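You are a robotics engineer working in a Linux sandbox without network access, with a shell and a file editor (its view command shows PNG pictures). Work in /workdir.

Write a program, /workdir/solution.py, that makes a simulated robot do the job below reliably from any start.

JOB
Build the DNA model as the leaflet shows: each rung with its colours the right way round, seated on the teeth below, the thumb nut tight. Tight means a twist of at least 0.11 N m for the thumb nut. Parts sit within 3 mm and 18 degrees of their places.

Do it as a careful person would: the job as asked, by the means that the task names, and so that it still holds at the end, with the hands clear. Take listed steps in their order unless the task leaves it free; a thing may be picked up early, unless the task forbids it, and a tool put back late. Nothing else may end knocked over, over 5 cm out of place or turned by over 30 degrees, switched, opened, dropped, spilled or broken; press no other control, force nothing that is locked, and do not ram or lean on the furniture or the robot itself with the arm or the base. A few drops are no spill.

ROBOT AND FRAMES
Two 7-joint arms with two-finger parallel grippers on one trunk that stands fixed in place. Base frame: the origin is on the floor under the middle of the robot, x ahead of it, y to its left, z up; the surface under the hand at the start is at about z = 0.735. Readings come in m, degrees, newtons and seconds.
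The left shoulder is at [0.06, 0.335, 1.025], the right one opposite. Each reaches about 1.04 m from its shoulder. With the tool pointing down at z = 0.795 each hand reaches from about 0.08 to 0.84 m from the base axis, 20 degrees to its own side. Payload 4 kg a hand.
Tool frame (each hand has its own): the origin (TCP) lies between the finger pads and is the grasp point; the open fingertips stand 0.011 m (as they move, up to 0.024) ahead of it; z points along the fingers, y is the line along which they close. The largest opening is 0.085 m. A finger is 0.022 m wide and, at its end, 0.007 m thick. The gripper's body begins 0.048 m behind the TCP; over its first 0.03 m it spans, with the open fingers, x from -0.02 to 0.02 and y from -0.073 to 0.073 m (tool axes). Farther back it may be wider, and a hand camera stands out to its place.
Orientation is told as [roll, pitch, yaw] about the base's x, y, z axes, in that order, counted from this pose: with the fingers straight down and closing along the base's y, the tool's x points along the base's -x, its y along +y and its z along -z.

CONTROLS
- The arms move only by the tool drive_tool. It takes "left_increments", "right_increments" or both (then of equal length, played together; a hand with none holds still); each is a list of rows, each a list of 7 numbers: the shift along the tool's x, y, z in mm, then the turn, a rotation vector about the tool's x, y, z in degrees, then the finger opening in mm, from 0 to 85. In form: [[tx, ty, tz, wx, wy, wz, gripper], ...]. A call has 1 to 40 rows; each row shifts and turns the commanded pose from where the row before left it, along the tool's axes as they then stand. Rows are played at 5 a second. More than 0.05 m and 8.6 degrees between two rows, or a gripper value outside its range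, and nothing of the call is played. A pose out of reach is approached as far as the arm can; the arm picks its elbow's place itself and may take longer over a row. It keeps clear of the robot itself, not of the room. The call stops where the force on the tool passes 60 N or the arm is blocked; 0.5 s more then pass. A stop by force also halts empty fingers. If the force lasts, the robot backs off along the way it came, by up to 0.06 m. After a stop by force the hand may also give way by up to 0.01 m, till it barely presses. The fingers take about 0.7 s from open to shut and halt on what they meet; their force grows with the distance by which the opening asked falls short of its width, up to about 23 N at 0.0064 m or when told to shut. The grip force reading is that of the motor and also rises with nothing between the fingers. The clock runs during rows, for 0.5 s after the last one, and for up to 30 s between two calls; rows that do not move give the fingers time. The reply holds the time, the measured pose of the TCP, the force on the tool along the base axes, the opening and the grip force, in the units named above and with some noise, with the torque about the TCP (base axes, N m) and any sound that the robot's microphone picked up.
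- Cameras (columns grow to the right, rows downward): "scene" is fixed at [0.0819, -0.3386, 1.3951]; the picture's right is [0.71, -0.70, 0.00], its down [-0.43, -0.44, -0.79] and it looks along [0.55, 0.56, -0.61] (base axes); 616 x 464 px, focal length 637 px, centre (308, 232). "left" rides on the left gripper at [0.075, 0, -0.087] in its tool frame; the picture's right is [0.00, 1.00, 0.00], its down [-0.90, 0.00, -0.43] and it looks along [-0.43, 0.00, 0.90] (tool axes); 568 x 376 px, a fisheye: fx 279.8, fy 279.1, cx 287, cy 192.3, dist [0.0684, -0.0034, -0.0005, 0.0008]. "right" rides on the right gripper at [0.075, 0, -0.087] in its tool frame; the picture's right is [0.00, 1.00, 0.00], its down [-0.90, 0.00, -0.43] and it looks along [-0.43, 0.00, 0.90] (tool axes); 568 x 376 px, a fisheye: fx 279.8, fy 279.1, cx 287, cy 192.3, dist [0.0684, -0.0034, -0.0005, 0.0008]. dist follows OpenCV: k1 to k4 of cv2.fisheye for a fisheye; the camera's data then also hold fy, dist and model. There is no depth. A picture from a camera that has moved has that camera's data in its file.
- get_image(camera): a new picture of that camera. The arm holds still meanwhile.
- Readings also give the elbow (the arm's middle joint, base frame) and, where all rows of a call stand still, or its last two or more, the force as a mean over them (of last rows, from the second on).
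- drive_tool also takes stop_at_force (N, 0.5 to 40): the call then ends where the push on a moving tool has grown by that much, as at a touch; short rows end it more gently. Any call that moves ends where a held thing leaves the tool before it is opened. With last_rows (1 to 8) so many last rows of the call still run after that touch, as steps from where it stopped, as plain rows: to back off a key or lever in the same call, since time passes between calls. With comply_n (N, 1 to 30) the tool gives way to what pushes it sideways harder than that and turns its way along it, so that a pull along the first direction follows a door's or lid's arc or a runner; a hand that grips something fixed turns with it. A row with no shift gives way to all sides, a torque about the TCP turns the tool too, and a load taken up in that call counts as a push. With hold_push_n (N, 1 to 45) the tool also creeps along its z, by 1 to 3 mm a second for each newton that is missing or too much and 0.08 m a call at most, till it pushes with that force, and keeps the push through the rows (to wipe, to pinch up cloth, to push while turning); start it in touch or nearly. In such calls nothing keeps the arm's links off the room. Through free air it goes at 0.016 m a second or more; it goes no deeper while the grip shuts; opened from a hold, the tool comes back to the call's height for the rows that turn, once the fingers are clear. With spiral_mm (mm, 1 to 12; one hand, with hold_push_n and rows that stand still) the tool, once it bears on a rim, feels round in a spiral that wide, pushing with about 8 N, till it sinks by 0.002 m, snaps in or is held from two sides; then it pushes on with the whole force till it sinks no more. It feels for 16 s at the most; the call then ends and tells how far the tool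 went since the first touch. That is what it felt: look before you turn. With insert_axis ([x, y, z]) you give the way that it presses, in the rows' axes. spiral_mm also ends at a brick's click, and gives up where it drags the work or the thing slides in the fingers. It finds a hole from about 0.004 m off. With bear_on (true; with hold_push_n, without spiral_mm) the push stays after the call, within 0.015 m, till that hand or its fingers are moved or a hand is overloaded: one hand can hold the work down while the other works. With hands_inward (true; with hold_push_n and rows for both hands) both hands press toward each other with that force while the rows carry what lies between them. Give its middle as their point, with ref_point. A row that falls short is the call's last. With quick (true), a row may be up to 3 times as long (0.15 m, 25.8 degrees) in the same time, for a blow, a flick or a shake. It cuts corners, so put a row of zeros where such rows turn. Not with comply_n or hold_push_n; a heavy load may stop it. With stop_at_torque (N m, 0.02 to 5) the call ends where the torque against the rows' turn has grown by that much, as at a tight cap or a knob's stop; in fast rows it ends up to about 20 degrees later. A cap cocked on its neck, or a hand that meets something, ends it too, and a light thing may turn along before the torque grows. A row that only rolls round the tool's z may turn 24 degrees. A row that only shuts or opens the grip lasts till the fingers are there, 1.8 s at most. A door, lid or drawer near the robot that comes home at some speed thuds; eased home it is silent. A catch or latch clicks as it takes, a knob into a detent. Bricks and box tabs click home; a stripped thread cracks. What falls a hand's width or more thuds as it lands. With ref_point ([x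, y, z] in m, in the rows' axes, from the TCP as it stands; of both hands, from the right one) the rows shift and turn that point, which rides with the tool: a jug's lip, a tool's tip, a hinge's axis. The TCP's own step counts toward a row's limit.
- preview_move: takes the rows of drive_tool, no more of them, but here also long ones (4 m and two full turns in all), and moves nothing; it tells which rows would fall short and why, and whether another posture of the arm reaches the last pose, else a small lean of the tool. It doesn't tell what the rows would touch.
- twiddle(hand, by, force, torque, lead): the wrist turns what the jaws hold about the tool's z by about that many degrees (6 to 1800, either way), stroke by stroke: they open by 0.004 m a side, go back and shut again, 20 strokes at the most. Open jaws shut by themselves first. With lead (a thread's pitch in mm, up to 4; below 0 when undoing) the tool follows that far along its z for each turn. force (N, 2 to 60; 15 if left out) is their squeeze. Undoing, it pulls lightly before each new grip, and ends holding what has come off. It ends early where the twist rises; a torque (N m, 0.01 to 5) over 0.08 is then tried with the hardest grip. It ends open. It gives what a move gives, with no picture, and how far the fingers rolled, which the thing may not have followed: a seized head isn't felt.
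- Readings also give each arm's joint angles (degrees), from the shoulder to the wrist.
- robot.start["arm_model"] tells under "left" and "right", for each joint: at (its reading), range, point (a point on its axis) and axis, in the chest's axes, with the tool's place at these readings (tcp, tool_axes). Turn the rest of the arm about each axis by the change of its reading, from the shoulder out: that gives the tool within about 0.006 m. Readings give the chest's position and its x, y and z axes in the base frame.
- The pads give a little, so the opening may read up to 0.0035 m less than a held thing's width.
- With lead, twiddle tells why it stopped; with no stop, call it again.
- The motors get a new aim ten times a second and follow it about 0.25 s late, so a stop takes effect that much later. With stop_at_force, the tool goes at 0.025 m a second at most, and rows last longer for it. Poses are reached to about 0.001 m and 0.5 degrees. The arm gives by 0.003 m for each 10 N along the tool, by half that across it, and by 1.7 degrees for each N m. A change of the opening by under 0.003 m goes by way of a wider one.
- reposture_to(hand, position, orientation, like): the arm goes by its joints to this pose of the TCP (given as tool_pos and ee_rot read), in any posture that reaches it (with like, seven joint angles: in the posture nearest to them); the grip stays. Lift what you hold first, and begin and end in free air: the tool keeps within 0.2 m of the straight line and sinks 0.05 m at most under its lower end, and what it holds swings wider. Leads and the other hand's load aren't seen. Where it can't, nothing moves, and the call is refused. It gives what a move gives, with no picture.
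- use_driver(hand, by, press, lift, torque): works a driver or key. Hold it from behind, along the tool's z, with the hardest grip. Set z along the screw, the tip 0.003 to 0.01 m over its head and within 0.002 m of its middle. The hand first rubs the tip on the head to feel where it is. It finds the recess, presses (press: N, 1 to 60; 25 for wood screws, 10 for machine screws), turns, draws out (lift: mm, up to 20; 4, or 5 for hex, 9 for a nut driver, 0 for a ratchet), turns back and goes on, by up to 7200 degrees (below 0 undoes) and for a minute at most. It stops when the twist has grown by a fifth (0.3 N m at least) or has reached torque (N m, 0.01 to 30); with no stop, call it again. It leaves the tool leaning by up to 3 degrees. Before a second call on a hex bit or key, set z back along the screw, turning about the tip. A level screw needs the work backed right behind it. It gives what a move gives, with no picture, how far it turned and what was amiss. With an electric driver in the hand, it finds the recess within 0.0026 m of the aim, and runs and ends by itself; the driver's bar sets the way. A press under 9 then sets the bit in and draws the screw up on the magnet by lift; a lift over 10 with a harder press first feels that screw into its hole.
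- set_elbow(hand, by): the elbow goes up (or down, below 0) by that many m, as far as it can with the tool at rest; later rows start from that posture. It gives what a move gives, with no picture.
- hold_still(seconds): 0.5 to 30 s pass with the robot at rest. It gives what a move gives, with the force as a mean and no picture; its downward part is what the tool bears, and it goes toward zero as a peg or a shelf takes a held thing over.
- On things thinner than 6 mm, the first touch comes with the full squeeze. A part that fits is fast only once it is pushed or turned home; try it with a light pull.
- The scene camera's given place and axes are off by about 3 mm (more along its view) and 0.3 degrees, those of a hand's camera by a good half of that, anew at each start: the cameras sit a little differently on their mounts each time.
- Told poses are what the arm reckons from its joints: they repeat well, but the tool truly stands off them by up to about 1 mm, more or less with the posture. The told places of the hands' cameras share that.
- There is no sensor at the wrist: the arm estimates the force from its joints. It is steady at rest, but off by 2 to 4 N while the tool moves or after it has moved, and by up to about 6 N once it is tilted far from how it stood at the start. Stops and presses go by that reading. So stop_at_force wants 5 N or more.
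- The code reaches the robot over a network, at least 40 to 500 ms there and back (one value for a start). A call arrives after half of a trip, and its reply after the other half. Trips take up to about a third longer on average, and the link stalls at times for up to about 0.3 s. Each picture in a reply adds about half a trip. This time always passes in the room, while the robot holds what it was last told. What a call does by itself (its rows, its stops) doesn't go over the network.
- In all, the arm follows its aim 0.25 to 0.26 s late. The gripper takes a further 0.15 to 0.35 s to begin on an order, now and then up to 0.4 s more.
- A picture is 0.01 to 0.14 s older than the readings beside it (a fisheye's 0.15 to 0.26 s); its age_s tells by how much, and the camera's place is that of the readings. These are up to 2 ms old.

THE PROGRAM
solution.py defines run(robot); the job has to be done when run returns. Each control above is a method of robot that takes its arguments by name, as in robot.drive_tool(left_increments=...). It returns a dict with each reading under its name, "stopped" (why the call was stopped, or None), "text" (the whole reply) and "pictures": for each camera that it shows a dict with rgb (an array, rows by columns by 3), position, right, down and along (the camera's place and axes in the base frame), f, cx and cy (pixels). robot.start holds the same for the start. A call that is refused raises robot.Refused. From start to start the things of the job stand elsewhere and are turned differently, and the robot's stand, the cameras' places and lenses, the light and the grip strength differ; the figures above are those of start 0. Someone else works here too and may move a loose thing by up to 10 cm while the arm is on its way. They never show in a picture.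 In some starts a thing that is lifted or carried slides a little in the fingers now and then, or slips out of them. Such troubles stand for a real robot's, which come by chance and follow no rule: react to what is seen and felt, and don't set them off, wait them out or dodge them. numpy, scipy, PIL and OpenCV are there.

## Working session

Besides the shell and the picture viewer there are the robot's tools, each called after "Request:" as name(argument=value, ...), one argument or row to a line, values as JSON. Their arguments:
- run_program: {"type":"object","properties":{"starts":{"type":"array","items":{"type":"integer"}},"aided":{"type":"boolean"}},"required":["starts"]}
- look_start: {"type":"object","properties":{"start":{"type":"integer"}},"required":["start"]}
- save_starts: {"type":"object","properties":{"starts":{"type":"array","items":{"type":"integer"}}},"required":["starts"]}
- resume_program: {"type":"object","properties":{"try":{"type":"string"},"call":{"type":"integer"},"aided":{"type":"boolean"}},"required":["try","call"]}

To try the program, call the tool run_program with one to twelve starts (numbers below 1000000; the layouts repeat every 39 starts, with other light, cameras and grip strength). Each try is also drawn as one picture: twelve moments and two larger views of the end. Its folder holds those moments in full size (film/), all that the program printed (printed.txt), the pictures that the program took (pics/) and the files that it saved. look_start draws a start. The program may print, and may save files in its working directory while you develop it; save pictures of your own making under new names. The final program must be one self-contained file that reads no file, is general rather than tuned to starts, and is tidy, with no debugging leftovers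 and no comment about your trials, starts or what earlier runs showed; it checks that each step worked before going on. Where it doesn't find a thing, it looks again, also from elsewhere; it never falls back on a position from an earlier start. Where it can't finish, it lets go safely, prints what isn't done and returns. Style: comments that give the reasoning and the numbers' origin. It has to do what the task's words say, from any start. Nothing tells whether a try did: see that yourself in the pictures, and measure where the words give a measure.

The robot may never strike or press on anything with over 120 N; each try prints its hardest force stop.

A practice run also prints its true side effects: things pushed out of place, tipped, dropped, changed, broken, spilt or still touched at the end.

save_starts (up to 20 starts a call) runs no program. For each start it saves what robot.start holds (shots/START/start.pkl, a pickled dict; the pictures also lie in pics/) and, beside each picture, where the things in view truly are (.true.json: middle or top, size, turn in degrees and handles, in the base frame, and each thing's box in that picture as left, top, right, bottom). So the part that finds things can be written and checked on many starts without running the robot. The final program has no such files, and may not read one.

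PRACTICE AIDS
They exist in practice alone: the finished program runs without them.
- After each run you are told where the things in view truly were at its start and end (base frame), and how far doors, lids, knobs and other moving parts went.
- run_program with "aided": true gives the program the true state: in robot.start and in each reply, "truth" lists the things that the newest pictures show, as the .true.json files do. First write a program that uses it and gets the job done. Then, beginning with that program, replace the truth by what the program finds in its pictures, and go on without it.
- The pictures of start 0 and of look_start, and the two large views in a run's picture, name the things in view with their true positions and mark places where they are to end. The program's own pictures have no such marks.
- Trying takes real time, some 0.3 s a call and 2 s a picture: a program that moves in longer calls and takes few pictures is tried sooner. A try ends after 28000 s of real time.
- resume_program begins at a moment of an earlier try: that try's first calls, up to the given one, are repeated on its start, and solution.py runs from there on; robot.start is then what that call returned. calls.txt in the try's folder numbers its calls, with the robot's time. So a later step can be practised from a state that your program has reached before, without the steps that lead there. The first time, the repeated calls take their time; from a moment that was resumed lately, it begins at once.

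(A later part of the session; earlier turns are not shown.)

```bash
cd /workdir && cat src/e_hand.py src/f_plan.py
```

```text
# ---------------------------------------------------------------- the arms

DOWN = np.diag([-1.0, 1.0, -1.0])
# With the TCP this high, the fingers and their load pass 40 mm over the rod.
SAFE_Z = 1.015
# Joint angles of a waiting arm with its elbow up and a little outward.
AT_REST = [-60, 15, -40, 110, 10, 65, 160]


class Setback(Exception):
    """A step did not go as meant; the caller makes the hands safe and looks again."""


def pointing_down(p, camera_side=180.0, lean=0.0):
    """A tool pose with its camera on that bearing, and the wrist leaning that way too."""
    return Pose(p, turn(UP, camera_side) @ turn(Y, lean) @ turn(X, 180))


def between(start, end, shift, swing):
    """Poses from just after start up to end, at most that far apart."""
    spin = Rotation.from_matrix(start.R.T @ end.R).as_rotvec()
    count = max(np.linalg.norm(end.p - start.p) / shift, np.degrees(np.linalg.norm(spin)) / swing)
    shares = np.linspace(0, 1, int(count) + 2)[1:]
    return [Pose(start.p + s * (end.p - start.p), start.R @ Rotation.from_rotvec(s * spin).as_matrix()) for s in shares]


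def along(path, shift, swing):
    return [pose for start, end in zip(path, path[1:]) for pose in between(start, end, shift, swing)]


def rows_for(path, opening):
    steps = [start.inverse() @ end for start, end in zip(path, path[1:])]
    return [[*map(float, 1000 * step.p), *map(float, Rotation.from_matrix(step.R).as_rotvec(degrees=True)),
             float(1000 * opening)] for step in steps]


class Hand:
    """One arm with its gripper and camera."""

    def __init__(self, robot, name):
        self.robot, self.name, self.side = robot, name, 1 if name == "left" else -1
        self.reply = robot.start
        self.opening = 0.085
        self.drift, self.mount_error, self.wood = np.zeros(3), np.zeros(3), np.ones(3)
        model = robot.start["arm_model"][name]
        shoulder, elbow, wrist = np.array(model["point"])[[1, 3, 5]]
        self.shoulder = shoulder + robot.start["chest position"]
        self.links = np.linalg.norm([elbow - shoulder, wrist - elbow, model["tcp"] - wrist], axis=1)
        # Every trip goes by way of home, from where a straight move reaches all that the arm can.
        self.home = np.array([0.4, 0.12 + 0.25 * self.side, 1.03])
        self.grip_width = 0.0
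        self.parked = False
        self.way_out = []

    def call(self, control, **arguments):
        try:
            return getattr(self.robot, control)(**arguments)
        except self.robot.Refused as refusal:
            raise Setback(f"the robot refused {control}: {refusal}") from refusal

    def read(self, what):
        return np.array(self.reply[f"{self.name}_{what}"])

    @property
    def pose(self):
        """The tool's pose in the frame of the last picture, which the readings miss by up to 1 mm."""
        R = Rotation.from_euler("xyz", self.read("ee_rot"), degrees=True).as_matrix() @ DOWN
        return Pose(self.read("tool_pos") - self.drift, R)

    @property
    def width(self):
        return float(self.read("gripper_width"))

    @property
    def holding(self):
        """The thinnest grip, on a bar, reads over 5 mm."""
        return self.opening == 0 and self.width > 0.003

    def check_grip(self):
        """A part that slides to a thinner place, or leaves the rod between the pads, changes the width by over 3 mm."""
        if not self.holding or abs(self.width - self.grip_width) > 0.003:
            raise Setback("the part slipped")

    def posture(self, tool, swivel=30):
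        """For a tool pose: how far the arm is from its limits (0 at one of them), and joint 7's angle.

        The elbow is taken to stand up and that far outward; the arm likes to hold it at 30 degrees.
        """
        upper, fore, hand = self.links
        wrist = tool.p - hand * tool.R[:, 2]
        span = np.linalg.norm(wrist - self.shoulder)
        ahead = (wrist - self.shoulder) / span
        up = unit(UP - ahead * ahead[2])
        up = np.cos(np.radians(swivel)) * up - np.sin(np.radians(swivel)) * self.side * np.cross(ahead, up)
        c = np.clip((upper ** 2 + span ** 2 - fore ** 2) / (2 * upper * span), -1, 0.9999)
        upper_arm = c * ahead + np.sqrt(1 - c * c) * up
        forearm = wrist - self.shoulder - upper * upper_arm
        hinge = np.cross(forearm, tool.R[:, 2])
        joint5 = angle_between(np.cross(upper_arm, forearm), hinge)
        joint6 = angle_between(forearm, tool.R[:, 2])
        joint7 = wrap(180 + self.side * np.degrees(np.arctan2(hinge @ tool.R[:, 0], hinge @ tool.R[:, 1])))
        # One unit of ease is 0.1 m of reach or 25 degrees of a joint. Joint 6 near 0 locks the wrist.
        # The last two terms keep the wrist off the other, parked hand and off the trunk.
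        ease = min((upper + fore - 0.006 - span) / 0.1, (span - 0.27) / 0.1, (115 - joint6) / 25, (joint6 - 15) / 25,
                   (170 - joint5) / 25, (self.side * (wrist[1] - 0.05) + 0.3) / 0.1, (wrist[0] - 0.14) / 0.1)
        return ease, joint7

    def ease(self, tools):
        """The least ease over these poses. Where it is small, the arm helps itself by swinging its elbow."""
        ease = min(self.posture(tool)[0] for tool in tools)
        if -0.7 < ease < 0.3:
            ease = max(ease, *(min(0.3, *(self.posture(tool, swivel)[0] - 0.1 for tool in tools)) for swivel in (0, 60)))
        return ease

    def drawn_in(self, pose):
        """The pose, brought nearer to the shoulder if the arm could else not look from both sides of it."""
        inward = unit((self.shoulder - pose.p) * (1, 1, 0))
        options = []
        for back in (0, 0.02, 0.04, 0.06):
            near = pose.shifted(back * inward)
            options.append((self.ease([near @ Pose(0.04 * Y), near @ Pose(-0.04 * Y)]), near))
            if options[-1][0] > 0.1:
                break
        return max(options, key=lambda option: option[0])[1]

    def at_home(self, joint7):
        """The upright pose at home at which joint 7 has that angle."""
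        straight = self.posture(pointing_down(self.home))[1]
        return pointing_down(self.home, 180 + self.side * (straight - joint7))

    def can(self, path):
        """Whether the arm itself says that it can follow these poses."""
        rows = rows_for([self.pose] + along([self.pose] + path, 0.5, 100), self.opening)
        return "fall short" not in self.call("preview_move", **{self.name + "_increments": rows})["text"]

    def drive(self, rows, **options):
        """Plays rows; tells whether all of them were played."""
        self.parked = False
        for first in range(0, len(rows), 40):
            self.reply = self.call("drive_tool", **{self.name + "_increments": rows[first:first + 40]}, **options)
            NOW[0] = self.reply["time"]  #dbg
            if self.reply["stopped"]:
                log("stopped", self.name, self.reply["stopped"], eul(self.pose), self.read("force"))  #dbg
                return False
        return True

    def move(self, *path, pace=0.04, rest=0, **options):
        """Goes through the poses at pace metres a row, and stands still for rest more rows."""
        poses = [self.pose] + along([self.pose, *path], pace, 8)
        return self.drive(rows_for(poses + poses[-1:] * rest, self.opening), **options)

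    def go(self, *path, **options):
        """A move that has to arrive."""
        if not self.move(*path, **options):
            raise Setback(f"the {self.name} arm was stopped: {self.reply['stopped']}")
        if np.linalg.norm(self.pose.p - path[-1].p) > 0.008:
            log("short", eul(self.pose), eul(path[-1]), self.read("force"), self.read("joint angles"))  #dbg
            raise Setback(f"the {self.name} arm fell short")

    def set_fingers(self, opening):
        self.opening = opening
        self.move(self.pose)

    def grasp(self):
        self.set_fingers(0)
        self.grip_width = self.width
        log("closed", self.width, self.read("grip_force"), self.read("force"))  #dbg
        if not self.holding:
            raise Setback("the fingers closed on nothing")

    def roll(self, by):
        """Rolls round the tool's own axis, which may go at up to 24 degrees a row."""
        count = int(abs(by) / 20) + 1
        self.drive([[0, 0, 0, 0, 0, float(by / count), 1000 * self.opening]] * count)

    def leave(self):
        """Goes back up to the safe height by the way it came down."""
        path = [pose for pose in self.way_out if pose.p[2] > self.pose.p[2] - 0.003]
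        if path and self.pose.p[2] < SAFE_Z - 0.005 and not self.move(*path):
            raise Setback(f"the {self.name} arm was stopped on its way up: {self.reply['stopped']}")
        self.way_out = []

    def route(self, *path):
        """Poses at home that wind joint 7 so that the arm can go on through the path; None if there are none."""
        aim = self.posture(path[0])[1]
        for joint7 in (aim, aim - 360 * np.sign(aim)):
            # Joint 7 ends at 175 degrees, and the arm's own choice of elbow shifts it by up to 20.
            angles = np.clip([self.read("joint angles")[6], joint7], -155, 155)
            via = [self.at_home(angle) for angle in np.linspace(*angles, 4)]
            if abs(joint7) < 230 and self.can([*via, *path]):
                return via
        return None

    def travel(self, *path, then=(), rest=0):
        """Goes to a path by way of home, in a posture from which it can go on through the poses in then."""
        self.leave()
        via = self.route(*path, *then)
        if via is None:
            log("no route", [eul(p) for p in (*path, *then)], self.read("joint angles"))  #dbg
            raise Setback(f"the {self.name} arm cannot reach {np.round(path[-1].p, 2)}")
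        self.way_out = list(path[::-1])
        self.go(*via, *path, rest=rest)

    def go_home(self):
        self.travel(self.at_home(np.clip(self.read("joint angles")[6], -150, 150)))

    def park(self):
        """Waits on its own side, at least 0.2 m from wherever the other wrist may go."""
        if self.parked:
            return
        self.travel(pointing_down([0.3, 0.05 + 0.5 * self.side, 1.03]))
        log("park", self.name, self.read("joint angles"))  #dbg
        # With its shoulder the other way round, the arm would meet the end of joint 1 over the table.
        if np.abs(self.read("joint angles") - AT_REST)[:5].max() > 100:
            with suppress(Setback):
                self.reply = self.call("reposture_to", hand=self.name, like=AT_REST,
                                       position=self.read("tool_pos").tolist(), orientation=self.read("ee_rot").tolist())
            log("repostured", self.read("joint angles"), eul(self.pose), self.reply["stopped"])  #dbg
        self.parked = True

    def picture(self):
        reply = self.robot.get_image(camera=self.name); TRUTH[0] = reply.get("truth"); return reply["pictures"][self.name]  #dbg
        return self.call("get_image", camera=self.name)["pictures"][self.name]

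    def look(self):
        view = View(self.picture(), self.width, self.mount_error, self.wood)
        self.drift = self.read("tool_pos") - view.tool.p
        keep(view, self)  #dbg
        return view

    def look_from(self, pose):
        """A picture is up to 0.26 s old, so the arm first stands still for two rows."""
        self.go(pose, rest=2)
        return self.look()

    def look_twice(self, pose, apart=0.07):
        """A stereo pair, from either side of the pose."""
        return [self.look_from(pose @ Pose([0, side * apart / 2, 0])) for side in (1, -1)]

    def calibrate(self):
        """Over the bare front of the table: the wood's colour, and the camera's place on the hand."""
        self.go(self.pose.at_height(max(self.pose.p[2], SAFE_Z)))
        self.travel(pointing_down([0.32, 0.05 + 0.25 * self.side, SAFE_Z]), rest=2)
        picture = self.picture()
        self.wood = np.median(picture["rgb"][100:220, 150:420].reshape(-1, 3), axis=0)
        self.mount_error = mount_error(picture, 0.085, self.wood)
        log("cal", self.name, self.wood, self.mount_error * 1000)  #dbg
        self.park()


# ---------------------------------------------------------------- choosing a grip

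# A grip is the tool's pose in a thing's frame. A way leads to it: from the safe
# height, through a pose to look from and one just above the grip, to the grip.
Way = namedtuple("Way", "merit hand thing grip path")
NUT_STEP = len(SEQUENCE)
# Leaning by 32 degrees, the hand's body just misses the rod at the lowest seat; 36 leaves 7 mm.
LEAN = 36
# A thing that is rolled by up to this much is righted by turning the hand as it sets it down.
MOST_ROLL = 45


def grip_at(place, side, lean, depth):
    """Closes across the x axis at that place, leaning to that side, the pads' lowest corner that deep."""
    R = pointing_down((0, 0, 0), 0, lean).R
    corner = np.array([0.011 - 0.005 * lean / LEAN, 0, -depth]) if lean >= 0 else np.array([-0.009, 0, -depth])
    return level(place * X, side) @ Pose(corner - R @ [0.011 if lean >= 0 else -0.011, 0, 0.024], R)


# On a hub the pads stop 2.5 mm above its base. They are turned by 8 degrees so
# that they miss the teeth's corners, which would else twist the rung that far.
RUNG_GRIPS = [grip_at(0, side - 8, LEAN, 0.007) for side in (0, 180)]
NUT_GRIPS = [grip_at(0, side, 0, 0.0037) for side in range(0, 360, 30)]


def opening_for(thing):
    """9 mm to spare on either side."""
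    return 0.047 if thing.name == "nut" else 0.04


def ball_grip(place, lean):
    """The ball's middle lies 6 mm inside the pads' end and, with a lean, 6 mm inside their lower edge."""
    R = pointing_down((0, 0, 0), 0, lean).R
    return Pose(place * X - R @ (0.005 * np.sign(lean), 0, 0.018), R)


def moving_grips(thing):
    """Yields grips that are good enough to move a thing, each with its drawback."""
    if thing.name == "nut":
        # Standing on its rim, it is taken from the side from which a swing of the hand lays it flat.
        for side, lean in product([270] if thing.roll else range(0, 360, 45), (0, 18, 36)):
            yield grip_at(0, side, lean, 0.0037), lean / 1000
        return
    # The hub is the surest hold on a rung that is not rolled. A ball fits the pads at any
    # roll. The bar is hardly longer than a pad is wide, so it allows of little lean.
    square = abs(thing.roll) <= 10
    for side, (lean, roll) in product((0, 180), ((0, 0), (18, 0), (36, 0), (-15, 0), (0, 10), (0, -10))):
        frame, drawback = Pose(R=turn(UP, side) @ turn(X, roll)), abs(lean) / 600 + abs(roll) / 100
        yield frame @ grip_at(0, 0, lean, 0.006), drawback + (0 if square else 0.15)
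        for end in (1, -1):
            yield frame @ ball_grip(end * BALL_AT, lean), drawback + (0.12 if square else 0)
            if lean < 30:
                yield frame @ grip_at(end * 0.023, 0, lean, 0.006), drawback + (0.05 if square else 0.2)


def name_for(step):
    if step == NUT_STEP:
        return "nut"
    return SEQUENCE[step] if SEQUENCE[step] in ("red", "yellow") else PARTNER[SEQUENCE[step]]


def goal_for(stand, step):
    """Where the part of that step belongs."""
    if step == NUT_STEP:
        return level(stand.apply((SEAT_H + step * PITCH + 0.004 + NUT_H / 2) * UP))
    return stand @ seat(step) @ level((0, 0, 0), 0 if SEQUENCE[step] == name_for(step) else 180)


def over_rod(hand, tool):
    """For a tool pose on the stand: where the hand comes in, and where it looks from."""
    return hand.drawn_in(tool.at_height(SAFE_Z)), hand.drawn_in(tool.at_height(SAFE_Z - 0.02))


def seat_ease(hand, tool):
    """The ease of coming over the rod, looking from both sides and going down to this tool pose."""
    entry, over = over_rod(hand, tool)
    return hand.ease([entry, over @ Pose(0.04 * Y), over @ Pose(-0.04 * Y), tool.at_height(SAFE_Z - 0.022), tool])


def fitters(hands, stand, step):
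    """Each hand and grip for fitting the part of that step, with the ease it would have on the stand."""
    goal = goal_for(stand, step)
    if step == NUT_STEP:
        # The nut is round, so how it was taken does not matter on the rod.
        eases = [seat_ease(hand, goal @ turning_grip(hand, stand)) for hand in hands]
        return [(ease, hand, grip) for ease, hand in zip(eases, hands) for grip in NUT_GRIPS]
    return [(seat_ease(hand, goal @ grip), hand, grip) for hand in hands for grip in RUNG_GRIPS]


def way_to(hand, thing, grip, obstacles, enough=0.8):
    """The best way to a grip. Its merit is the least of the arm's ease and the spare gap round the hand in 12 mm."""
    tool, opening = thing.pose @ grip, opening_for(thing)
    above = tool.shifted(0.025 * UP)
    hover = above.shifted(-0.04 * tool.R[:, 2])
    near = [tool, above, hover @ Pose(0.035 * Y), hover, hover @ Pose(-0.035 * Y)]
    merit = min(enough, hand.ease(near)) if lowest_point(tool, opening) > TABLE + 0.0005 else -1
    if merit > 0:
        merit = min(merit, (clearance(near, opening, obstacles) - 0.001) / 0.012)
    best = Way(-np.inf, hand, thing, grip, None)
    # Far out, the arm can only come up by drawing in towards its shoulder.
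    for back in (0, 0.08, 0.16) if merit > 0 else ():
        entry = hover.at_height(SAFE_Z).shifted(back * unit((hand.shoulder - hover.p) * (1, 1, 0)))
        rising = between(hover, entry, 0.03, 8)
        # What the hand carries reaches 55 mm from the thing's middle.
        load = min(np.linalg.norm(obstacles - (pose @ grip.inverse()).p, axis=1).min() for pose in rising[1:])
        slope = min(hand.ease([entry]) + 0.1, clearance(rising, opening, obstacles) / 0.015 - 0.3,
                    (load - 0.055) / 0.015 if back else 1)
        if min(merit, slope) > best.merit:
            best = Way(min(merit, slope), hand, thing, grip, [entry, hover, above, tool])
        if slope >= merit:
            break
    return best


def alike(a, b):
    """Whether the hand can step from one pose to the other without a new trip and a new look."""
    return np.linalg.norm(a.p - b.p) < 0.035 and np.abs(a.R - b.R).max() < 0.35


def righted(goal, thing):
    """The frame of a held thing as it is set down at the goal. The nut falls flat from 45 degrees."""
    roll = thing.roll if abs(thing.roll) <= MOST_ROLL else MOST_ROLL * (thing.name == "nut")
    return goal @ Pose(R=turn(X, -roll))


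def way_to_free_table(scene, hand, thing, grip, takers):
    """The way to set a held thing down on bare table, where a hand can take it with the grip for fitting."""
    height = TABLE + (NUT_H / 2 if thing.name == "nut" else HUB_UNDER)
    takers = takers[::4] if thing.name == "nut" else takers
    places = []
    for inward, y in product(np.arange(0.11, 0.4, 0.04), np.arange(-0.2, 0.52, 0.05)):
        point = np.array([scene.front + inward, y, height])
        room = scene.room[scene.plan.cell(point)]
        for heading in range(0, 360, 30) if room > 0.075 else ():
            goal = level(point, heading)
            ease = min(hand.ease([righted(goal, thing) @ grip]), max(other.ease([goal @ hold]) for other, hold in takers))
            # Away from the table's edge, a part that slips as it is lifted stays on the table.
            places.append((min(ease, 0.8) + room + 3 * min(inward, 0.19), goal))
    obstacles = scene.obstacles(but=thing)
    best = Way(0, hand, thing, grip, None)
    for _, goal in sorted(places, key=lambda place: -place[0])[:60]:
        held = thing._replace(pose=righted(goal, thing))
        lowest = min(held.points[:, 2].min(), lowest_point(held.pose @ grip, opening_for(thing)) - 0.001)
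        way = way_to(hand, held._replace(pose=held.pose.shifted((TABLE - lowest) * UP)), grip, obstacles)
        if way.merit > best.merit:
            retake = max(way_to(other, thing._replace(pose=goal), hold, obstacles).merit for other, hold in takers)
            best = max(best, way._replace(merit=min(way.merit, max(retake, 0.01))), key=lambda option: option.merit)
        if best.merit > 0.6:
            break
    return best


def meetings(scene, load, taker):
    """How the other hand can take a rolled rung from its upper side; best first.

    Each entry holds the taker's grip and, for both hands, a pose 80 mm back and the pose at the rung.
    """
    hold = Pose(R=turn(X, -load.thing.roll)) @ load.grip
    giver = hold.apply(surface([Part(hull.points, None) for hull in hand_hulls(0.04)], 0.005))
    grips = [(grip, drawback) for grip, drawback in moving_grips(load.thing._replace(roll=0))
             if clearance([grip], 0.04, giver) > 0.008]
    # In front of the trunk and beside the stand, so high that a hand on its side clears the rod by 25 mm.
    place = scene.front + 0.2, scene.stand.p[1] - 0.17, 1.05
    options = []
    for heading, roll in product(range(0, 360, 20), range(-90, 91, 15)):
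        rung = level(place, heading) @ Pose(R=turn(X, roll))
        for grip, drawback in grips:
            paths = {hand: [tool @ Pose(-0.08 * UP), tool] for hand, tool in ((load.hand, rung @ hold), (taker, rung @ grip))}
            # Each hand points in from its own side, and neither points upward.
            facing = -sum(hand.side * path[1].R[1, 2] for hand, path in paths.items())
            if facing > 0.6 and all(path[1].R[2, 2] < 0.2 for path in paths.values()):
                ease = min(0.6, facing - 0.5, *(hand.ease(path) for hand, path in paths.items()))
                options.append((ease - drawback, grip, paths))
    return [option[1:] for option in sorted(options, key=lambda option: -option[0])]


def stand_ease(hands, stand, built):
    """The ease of the hardest step that is still to do."""
    return min(max(ease for ease, _, _ in fitters(hands, stand, step)) for step in range(built, NUT_STEP + 1))


def better_place(scene, hands):
    """The shortest free shift of the stand that lets the arms do all the steps with ease."""
    obstacles = scene.obstacles(stand=False)[:, :2]
    shifts = [np.zeros(3)]
    for way in disc(1, 0, sides=12):
        for far in (0.022, 0.044, 0.066, 0.088):
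            if np.linalg.norm(obstacles - (scene.stand.p + far * way)[:2], axis=1).min() < BASE_R + 0.006:
                break
            shifts.append(far * way)
    return max(shifts, key=lambda shift: min(stand_ease(hands, scene.stand.shifted(shift), scene.built), 0.15)
               - np.linalg.norm(shift))


def way_at_rod(hand, thing, grip):
    """The way to a grip on the stand, where nothing else is near."""
    tool = thing.pose @ grip
    above = tool.shifted(0.025 * UP)
    hover = hand.drawn_in(above.shifted(-0.04 * tool.R[:, 2]))
    return Way(0, hand, thing, grip, [hand.drawn_in(hover.at_height(max(SAFE_Z, hover.p[2]))), hover, above, tool])


def turning_grip(hand, stand):
    """The grip on the nut, in its place on the rod, that leaves joint 7 free to turn both ways."""
    goal = goal_for(stand, NUT_STEP)
    return min(NUT_GRIPS, key=lambda grip: abs(hand.posture(goal @ grip)[1] + 40 * hand.side))


def way_to_base(scene, hand):
    """The path to the base's rim, from the hand's own side and between the ends of the lowest rungs."""
    obstacles = scene.obstacles()
    off_base = np.linalg.norm((obstacles - scene.stand.p)[:, :2], axis=1) > BASE_R + 0.001
    obstacles = obstacles[off_base | (obstacles[:, 2] > scene.stand.p[2] + BASE_H + 0.001)]
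    options = []
    for side, lean in product(range(40, 171, 10), (36, 45, 54)):
        frame = level(scene.stand.p + BASE_H * UP, side * hand.side)
        # The pads' corner lands 56 mm from the rod: 5 mm inside the bevel of the rim.
        tool = frame @ grip_at(0.045 + 0.005 * lean / LEAN, 0, lean, 0)
        out = tool.shifted(frame.R @ (0.05, 0, 0.04))
        entry = out.at_height(SAFE_Z).shifted(0.04 * unit((hand.shoulder - out.p) * (1, 1, 0)))
        path = [entry, out, tool.shifted(0.007 * UP), tool]
        merit = min(hand.ease(path), clearance(along(path, 0.03, 8), 0.0, obstacles) / 0.012)
        options.append((merit - abs(side - 110) / 400, path))
    merit, path = max(options, key=lambda option: option[0])
    log("base merit", merit)  #dbg
    if merit < -0.15:
        raise Setback("the other hand cannot get at the stand's base")
    return path
```

```bash
cd /workdir && sed -n 1,280p src/g_job.py
```

```text
# ---------------------------------------------------------------- the job

ROD_TOP = TABLE + ROD_H
# The bore takes the rod from 1.3 mm off. The aim is least sure along the bar, so that is tried first.
POKES = 0.0017 * np.array([(0, 0, 0), (1, 0, 0), (-1, 0, 0), (0, 0.9, 0), (0, -0.9, 0), (2, 0, 0), (-2, 0, 0)])


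# Stations (x, distance from the table's middle line, lean) from which every spot is seen at least
# twice, and the heights at which rungs are sought: on table and boards, then also on the clothes.
SURVEYS = ((((0.4, 0.1, 0), (0.34, 0.36, 0), (0.58, 0.27, 10)), (0.753,)),
           (((0.3, 0.15, 0), (0.52, 0.05, 15), (0.56, 0.45, 20)), (0.753, 0.778)))


class Job:
    """Works in rounds. Each begins with a fresh look at the table, so nothing rests on where things once were."""

    def __init__(self, robot):
        self.hands = [Hand(robot, "left"), Hand(robot, "right")]
        self.hub_model = HubModel()
        self.built = 0
        self.scene = None
        self.tight = False
        self.stand_shift = np.zeros(3)
        self.tried = []
        self.load = None
        self.on_rod = False

    # ------------------------------------------------------------ looking

    def survey(self):
        """Each hand looks over its half of the table. If parts are missing, it looks from more places."""
        views = []
        for stations, heights in SURVEYS:
            for hand in self.hands:
                self.other(hand).park()
                for i, (x, y, lean) in enumerate(stations):
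                    pose = pointing_down([x, 0.12 + y * hand.side, 1.03], 180, lean)
                    (hand.go if i else hand.travel)(pose, rest=2)
                    views.append(hand.look())
            scene = Scene(views, self.built, heights)
            log("survey", COUNT[0], scene.stand and eul(scene.stand), scene.stand and "".join(t.name[0] for t in scene.things))  #dbg
            if scene.stand is not None and len(scene.things) + self.on_rod > NUT_STEP - self.built:
                break
        if scene.stand is None:
            raise Setback("the stand is not to be seen")
        self.scene = scene
        # A part that slips bounces by up to 0.15 m, so it is carried well away from the table's edges and the stand.
        for hand in self.hands:
            hand.home = np.array([scene.front + 0.2, scene.stand.p[1] + 0.25 * hand.side, 1.03])

    def other(self, hand):
        return self.hands[1 - self.hands.index(hand)]

    def examine(self, way):
        """Looks closely at the thing that the way leads to, and returns it as it really lies."""
        thing, views = way.thing, way.hand.look_twice(way.path[1])
        for view in views:
            view.hide(placed(model_parts(self.built)[0 if thing.name == "nut" else 2:], self.scene.stand))
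        thing, found = self.measure(views, thing)
        if found < 0.5:
            # It has been moved, or the survey misjudged it: search the two pictures for it.
            x, y, _ = way.thing.pose.p
            plan = Plan(views, (x - 0.17, x + 0.17), (y - 0.17, y + 0.17))
            near = find_nut(plan) if thing.name == "nut" else find_rungs(plan, (0.753, 0.778))
            known = [other.pose.p for other in self.scene.things if other is not way.thing] + [self.scene.stand.p]
            for other in near:
                if other.name == thing.name and min(np.linalg.norm((other.pose.p - p)[:2]) for p in known) > 0.015:
                    thing, found = self.measure(views, other)
                    break
        log("examine", COUNT[0], thing.name, eul(thing.pose), thing.roll, round(found, 2), ((thing.pose.p - way.thing.pose.p) * 1000).round(1), true_near(thing.pose.p))  #dbg
        if found < 0.5:
            raise Setback("a part is no longer where it was")
        return self.scene.resting(thing)

    def measure(self, views, thing):
        if thing.name == "nut":
            return fit_nut(views, thing.pose.p)
        thing = thing._replace(pose=fit(views, thing.parts, thing.pose, (0.004, 0.004, 0.004, 0, 6, 4))[0])
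        thing = thing._replace(roll=self.hub_model.roll(views, thing))
        pose, found = fit(views, thing.parts, thing.pose, (0.002, 0.002, 0.002, 0, 3, 2), reaches=(4, 3, 2, 2))
        return thing._replace(pose=pose), found

    def in_hand(self, views):
        """The load as it sits in the tool's frame."""
        thing, grip = self.load.thing, self.load.grip
        pose, found = fit([view.riding() for view in views], thing.parts, grip.inverse(),
                          (0.002, 0.0005, 0.001, 0.5, 4, 4))
        log("in hand", COUNT[0], eul(grip @ pose), round(found, 2), true_near((views[-1].tool @ pose).p))  #dbg
        return pose, found

    # ------------------------------------------------------------ taking and setting down

    def choose(self, things, takers, seen_from=None, bonus=0.0):
        """The best way to one of these things: with the grip for fitting if it can be had, else to move it."""
        def ways(thing, hand, grips):
            obstacles = self.scene.obstacles(but=thing)
            for grip, drawback in grips:
                way = way_to(hand, thing, grip, obstacles)
                if way.merit > 0:
                    tool = way.path[-1]
                    repeats = sum(np.linalg.norm(tool.p - old.p) < 0.005 and np.abs(tool.R - old.R).max() < 0.1
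                                  for old in self.tried)
                    at_hand = seen_from is not None and hand is seen_from.hand and alike(way.path[1], seen_from.path[1])
                    yield way._replace(merit=way.merit + bonus * at_hand - 0.3 * repeats - drawback)

        options = [(way.merit, way, True) for thing in things if thing.upright
                   for hand, grip in takers for way in ways(thing, hand, [(grip, 0)])]
        if not any(merit > 0.15 for merit, _, _ in options):
            options += [(way.merit - 0.5, way, False) for thing in things
                        for hand in self.hands for way in ways(thing, hand, moving_grips(thing))]
        if not options:
            raise Setback("no hand can get at the next part")
        return max(options, key=lambda option: option[0])[1:]

    def take(self, things, takers):
        """Picks up one of the things; tells whether the grip is the one for fitting it."""
        way, direct = self.choose(things, takers)
        # Each close look may call for another grip; the longer that goes on, the more one at hand is favoured.
        for bonus in (0.05, 0.3, 0.8):
            log("way", way.hand.name, "direct" if direct else "FERRY", round(way.merit, 2), eul(way.thing.pose), eul(way.grip))  #dbg
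            hand = way.hand
            self.other(hand).park()
            self.tried.append(way.path[-1])
            hand.opening = opening_for(way.thing)
            hand.travel(*way.path[:2], then=way.path[2:])
            thing = self.examine(way)
            self.tried.pop()
            self.scene.things = [thing if other is way.thing else other for other in self.scene.things]
            seen_from = way
            way, direct = self.choose([thing], takers, seen_from, bonus)
            if way.hand is hand and alike(way.path[1], seen_from.path[1]):
                break
        else:
            raise Setback("the part looks different from every side")
        self.tried.append(way.path[-1])
        log("grip", direct, eul(way.grip))  #dbg
        self.close_on(way)
        self.load = way
        self.scene.things = [other for other in self.scene.things if other is not thing]
        return direct

    def close_on(self, way):
        hand, (entry, hover, above, tool) = way.hand, way.path
        hand.way_out = [above, hover, entry]
        hand.go(hover, above, pace=0.02)
        hand.go(tool.shifted(0.006 * UP), pace=0.005, stop_at_force=14)
        hand.go(tool, pace=0.003)
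        hand.grasp()

    def lift(self):
        hand = self.load.hand
        hand.go(hand.way_out[0], pace=0.006)
        hand.leave()
        hand.check_grip()

    def hand_over(self, takers):
        """Passes a rung that lay on its side or back to the other hand, which can then set it down upright."""
        giver, taker = self.load.hand, self.other(self.load.hand)
        left, right = self.hands
        giver.go_home()
        for grip, paths in meetings(self.scene, self.load, taker)[:12]:
            if all(hand.route(*path) for hand, path in paths.items()):
                break
        else:
            raise Setback("the hands cannot meet")
        upright = self.load.thing._replace(roll=0)
        way = way_to_free_table(self.scene, taker, upright, grip, takers)
        log("meet", eul(grip), [(h.name, eul(p[1])) for h, p in paths.items()])  #dbg
        if way.path is None:
            raise Setback("the table has no room for the rung")
        taker.opening = opening_for(upright)
        # They meet near the right hand's home, so that hand comes first and, whatever happens, leaves last.
        try:
            for hand in (right, left):
                hand.travel(paths[hand][0], then=paths[hand][1:])
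            giver.go(paths[giver][1], pace=0.02)
            giver.check_grip()
            taker.go(paths[taker][1], pace=0.005, stop_at_force=14)
            log("met", [h.read("joint angles") for h in self.hands], taker.reply["left_force"], taker.reply["right_force"]); taker.look()  #dbg
            taker.grasp()
            self.load = way
            giver.set_fingers(opening_for(upright))
            for hand in (giver, taker):
                hand.go(paths[hand][0], pace=0.02)
        finally:
            left.go_home()
        giver.park()

    def set_down(self, takers):
        """Sets the load on free table or, where there is none, back where it came from."""
        _, hand, thing, grip, path = self.load
        entry, hover, above, tool = way_to_free_table(self.scene, hand, thing, grip, takers).path or path
        log("set down", eul(tool @ grip.inverse()), eul(tool))  #dbg
        hand.travel(entry, hover, above, then=[tool])
        hand.go(tool.shifted(0.008 * UP), pace=0.006)
        hand.move(tool, pace=0.002, stop_at_force=8)
        log("down", eul(tool.inverse() @ hand.pose), hand.read("force"))  #dbg
        self.load = None
        hand.set_fingers(opening_for(thing))
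        hand.go(hand.pose @ Pose(-0.025 * UP), pace=0.006)

    # ------------------------------------------------------------ at the rod

    def sight(self):
        """Over the rod: where the load has to go, and how it sits in the hand."""
        _, hand, thing, grip, _ = self.load
        _, over = over_rod(hand, goal_for(self.scene.stand, self.built) @ grip)
        views = hand.look_twice(over, apart=0.08)
        held, found = self.in_hand(views)
        slid = grip @ held
        hand.check_grip()
        if found < 0.4 or np.linalg.norm(slid.p) > 0.004 or slid.tilt > 8:
            raise Setback("the part has slid in the fingers")
        for view in views:
            view.hide(placed(thing.parts, view.tool @ held))
        return goal_for(self.find_rod(views), self.built), held

    def find_rod(self, views):
        """The stand's pose, with its place taken from the top of the rod, where it matters."""
        parts = model_parts(self.built)
        stand, found = fit(views, parts, self.scene.stand, (0.004, 0.004, 0.001, 0.3, 0.3, 3))
        top = [part for part in parts if part.corners[:, 2].max() > ROD_H - 0.04]
        rod, clear = fit(views, top, stand, (0.001, 0.001, 0.001, 0, 0, 0), reaches=(3, 2, 2))
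        log("rod", COUNT[0], eul(stand), round(found, 2), (rod.apply(ROD_H * UP) * 1000).round(1), round(clear, 2))  #dbg
        if found < 0.4:
            raise Setback("the stand is no longer where it was")
        turned = abs(wrap(stand.heading - self.scene.stand.heading)) > 6
        self.scene.stand = level(rod.apply(ROD_H * UP) - ROD_H * UP, (stand if turned else self.scene.stand).heading)
        return self.scene.stand

    def come_down_to(self, hand, tool):
        """The arm sticks by up to 0.7 mm when it reverses, so the aim is trimmed in steps that all go down."""
        for height in (0.007, 0.003, 0):
            hand.go(tool.shifted(height * UP), pace=0.01)

    def find_hole(self):
        """Brings the load's bore over the rod's end and 4 to 6 mm down it; returns the tool's pose at the seat."""
        _, hand, thing, grip, _ = self.load
        seated = goal_for(self.scene.stand, self.built) @ grip
        hand.travel(over_rod(hand, seated)[0], then=[seated.at_height(SAFE_Z - 0.022), seated])
        under, depth = (NUT_H / 2, 0.007) if thing.name == "nut" else (HUB_UNDER, 0.008)
        for _ in range(2):
            goal, held = self.sight()
            for poke in POKES:
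                seated = goal.shifted(level((0, 0, 0), hand.pose.heading).apply(poke)) @ held.inverse()
                self.come_down_to(hand, seated.shifted((self.scene.stand.p[2] + ROD_H + under + 0.002 - goal.p[2]) * UP))
                start = hand.pose
                # Landing on the rod's end instead, the arm gives 3 mm for each 10 N and presses with under 20 N.
                self.on_rod = True
                hand.move(start.shifted(-depth * UP), pace=0.002, rest=1)
                log("poke", poke * 1000, ((hand.pose.p - start.p) * 1000).round(1), hand.read("force"))  #dbg
                hand.check_grip()
                if start.p[2] - hand.pose.p[2] > depth - 0.0025:
                    return seated
                hand.go(hand.pose.shifted(0.014 * UP), pace=0.01)
                self.on_rod = False
        raise Setback("the part does not go on the rod")

    def lower(self, hand, seated):
        """Slides the held rung down the rod, trimming the line as it goes, and lets go on the seat."""
        catches = 0
        while hand.pose.p[2] > seated.p[2] + 0.01:
            # The hub can catch where the rod's metal stud ends. It is then lifted and led down a little to one side.
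            aside = turn(UP, 135 * catches) @ X * 0.0008 * bool(catches)
            pose = seated.shifted(aside).at_height(max(seated.p[2] + 0.007, hand.pose.p[2] - 0.06))
            if not hand.move(pose, pace=0.005, stop_at_force=12) or hand.pose.p[2] > pose.p[2] + 0.003:
                catches += 1
                log("catch", eul(hand.pose), hand.read("force"))  #dbg
                hand.check_grip()
                if catches > 8:
                    raise Setback("the rung does not slide down the rod")
                hand.move(hand.pose.shifted(0.004 * UP))
        hand.go(seated.shifted(-0.0005 * UP), pace=0.002, rest=1)
        log("seated", ((hand.pose.p - seated.p) * 1000).round(1), hand.read("force"))  #dbg
        self.load = None
        hand.set_fingers(0.04)
        above = seated.shifted(0.025 * UP)
        hover = above.shifted(-0.04 * seated.R[:, 2])
```

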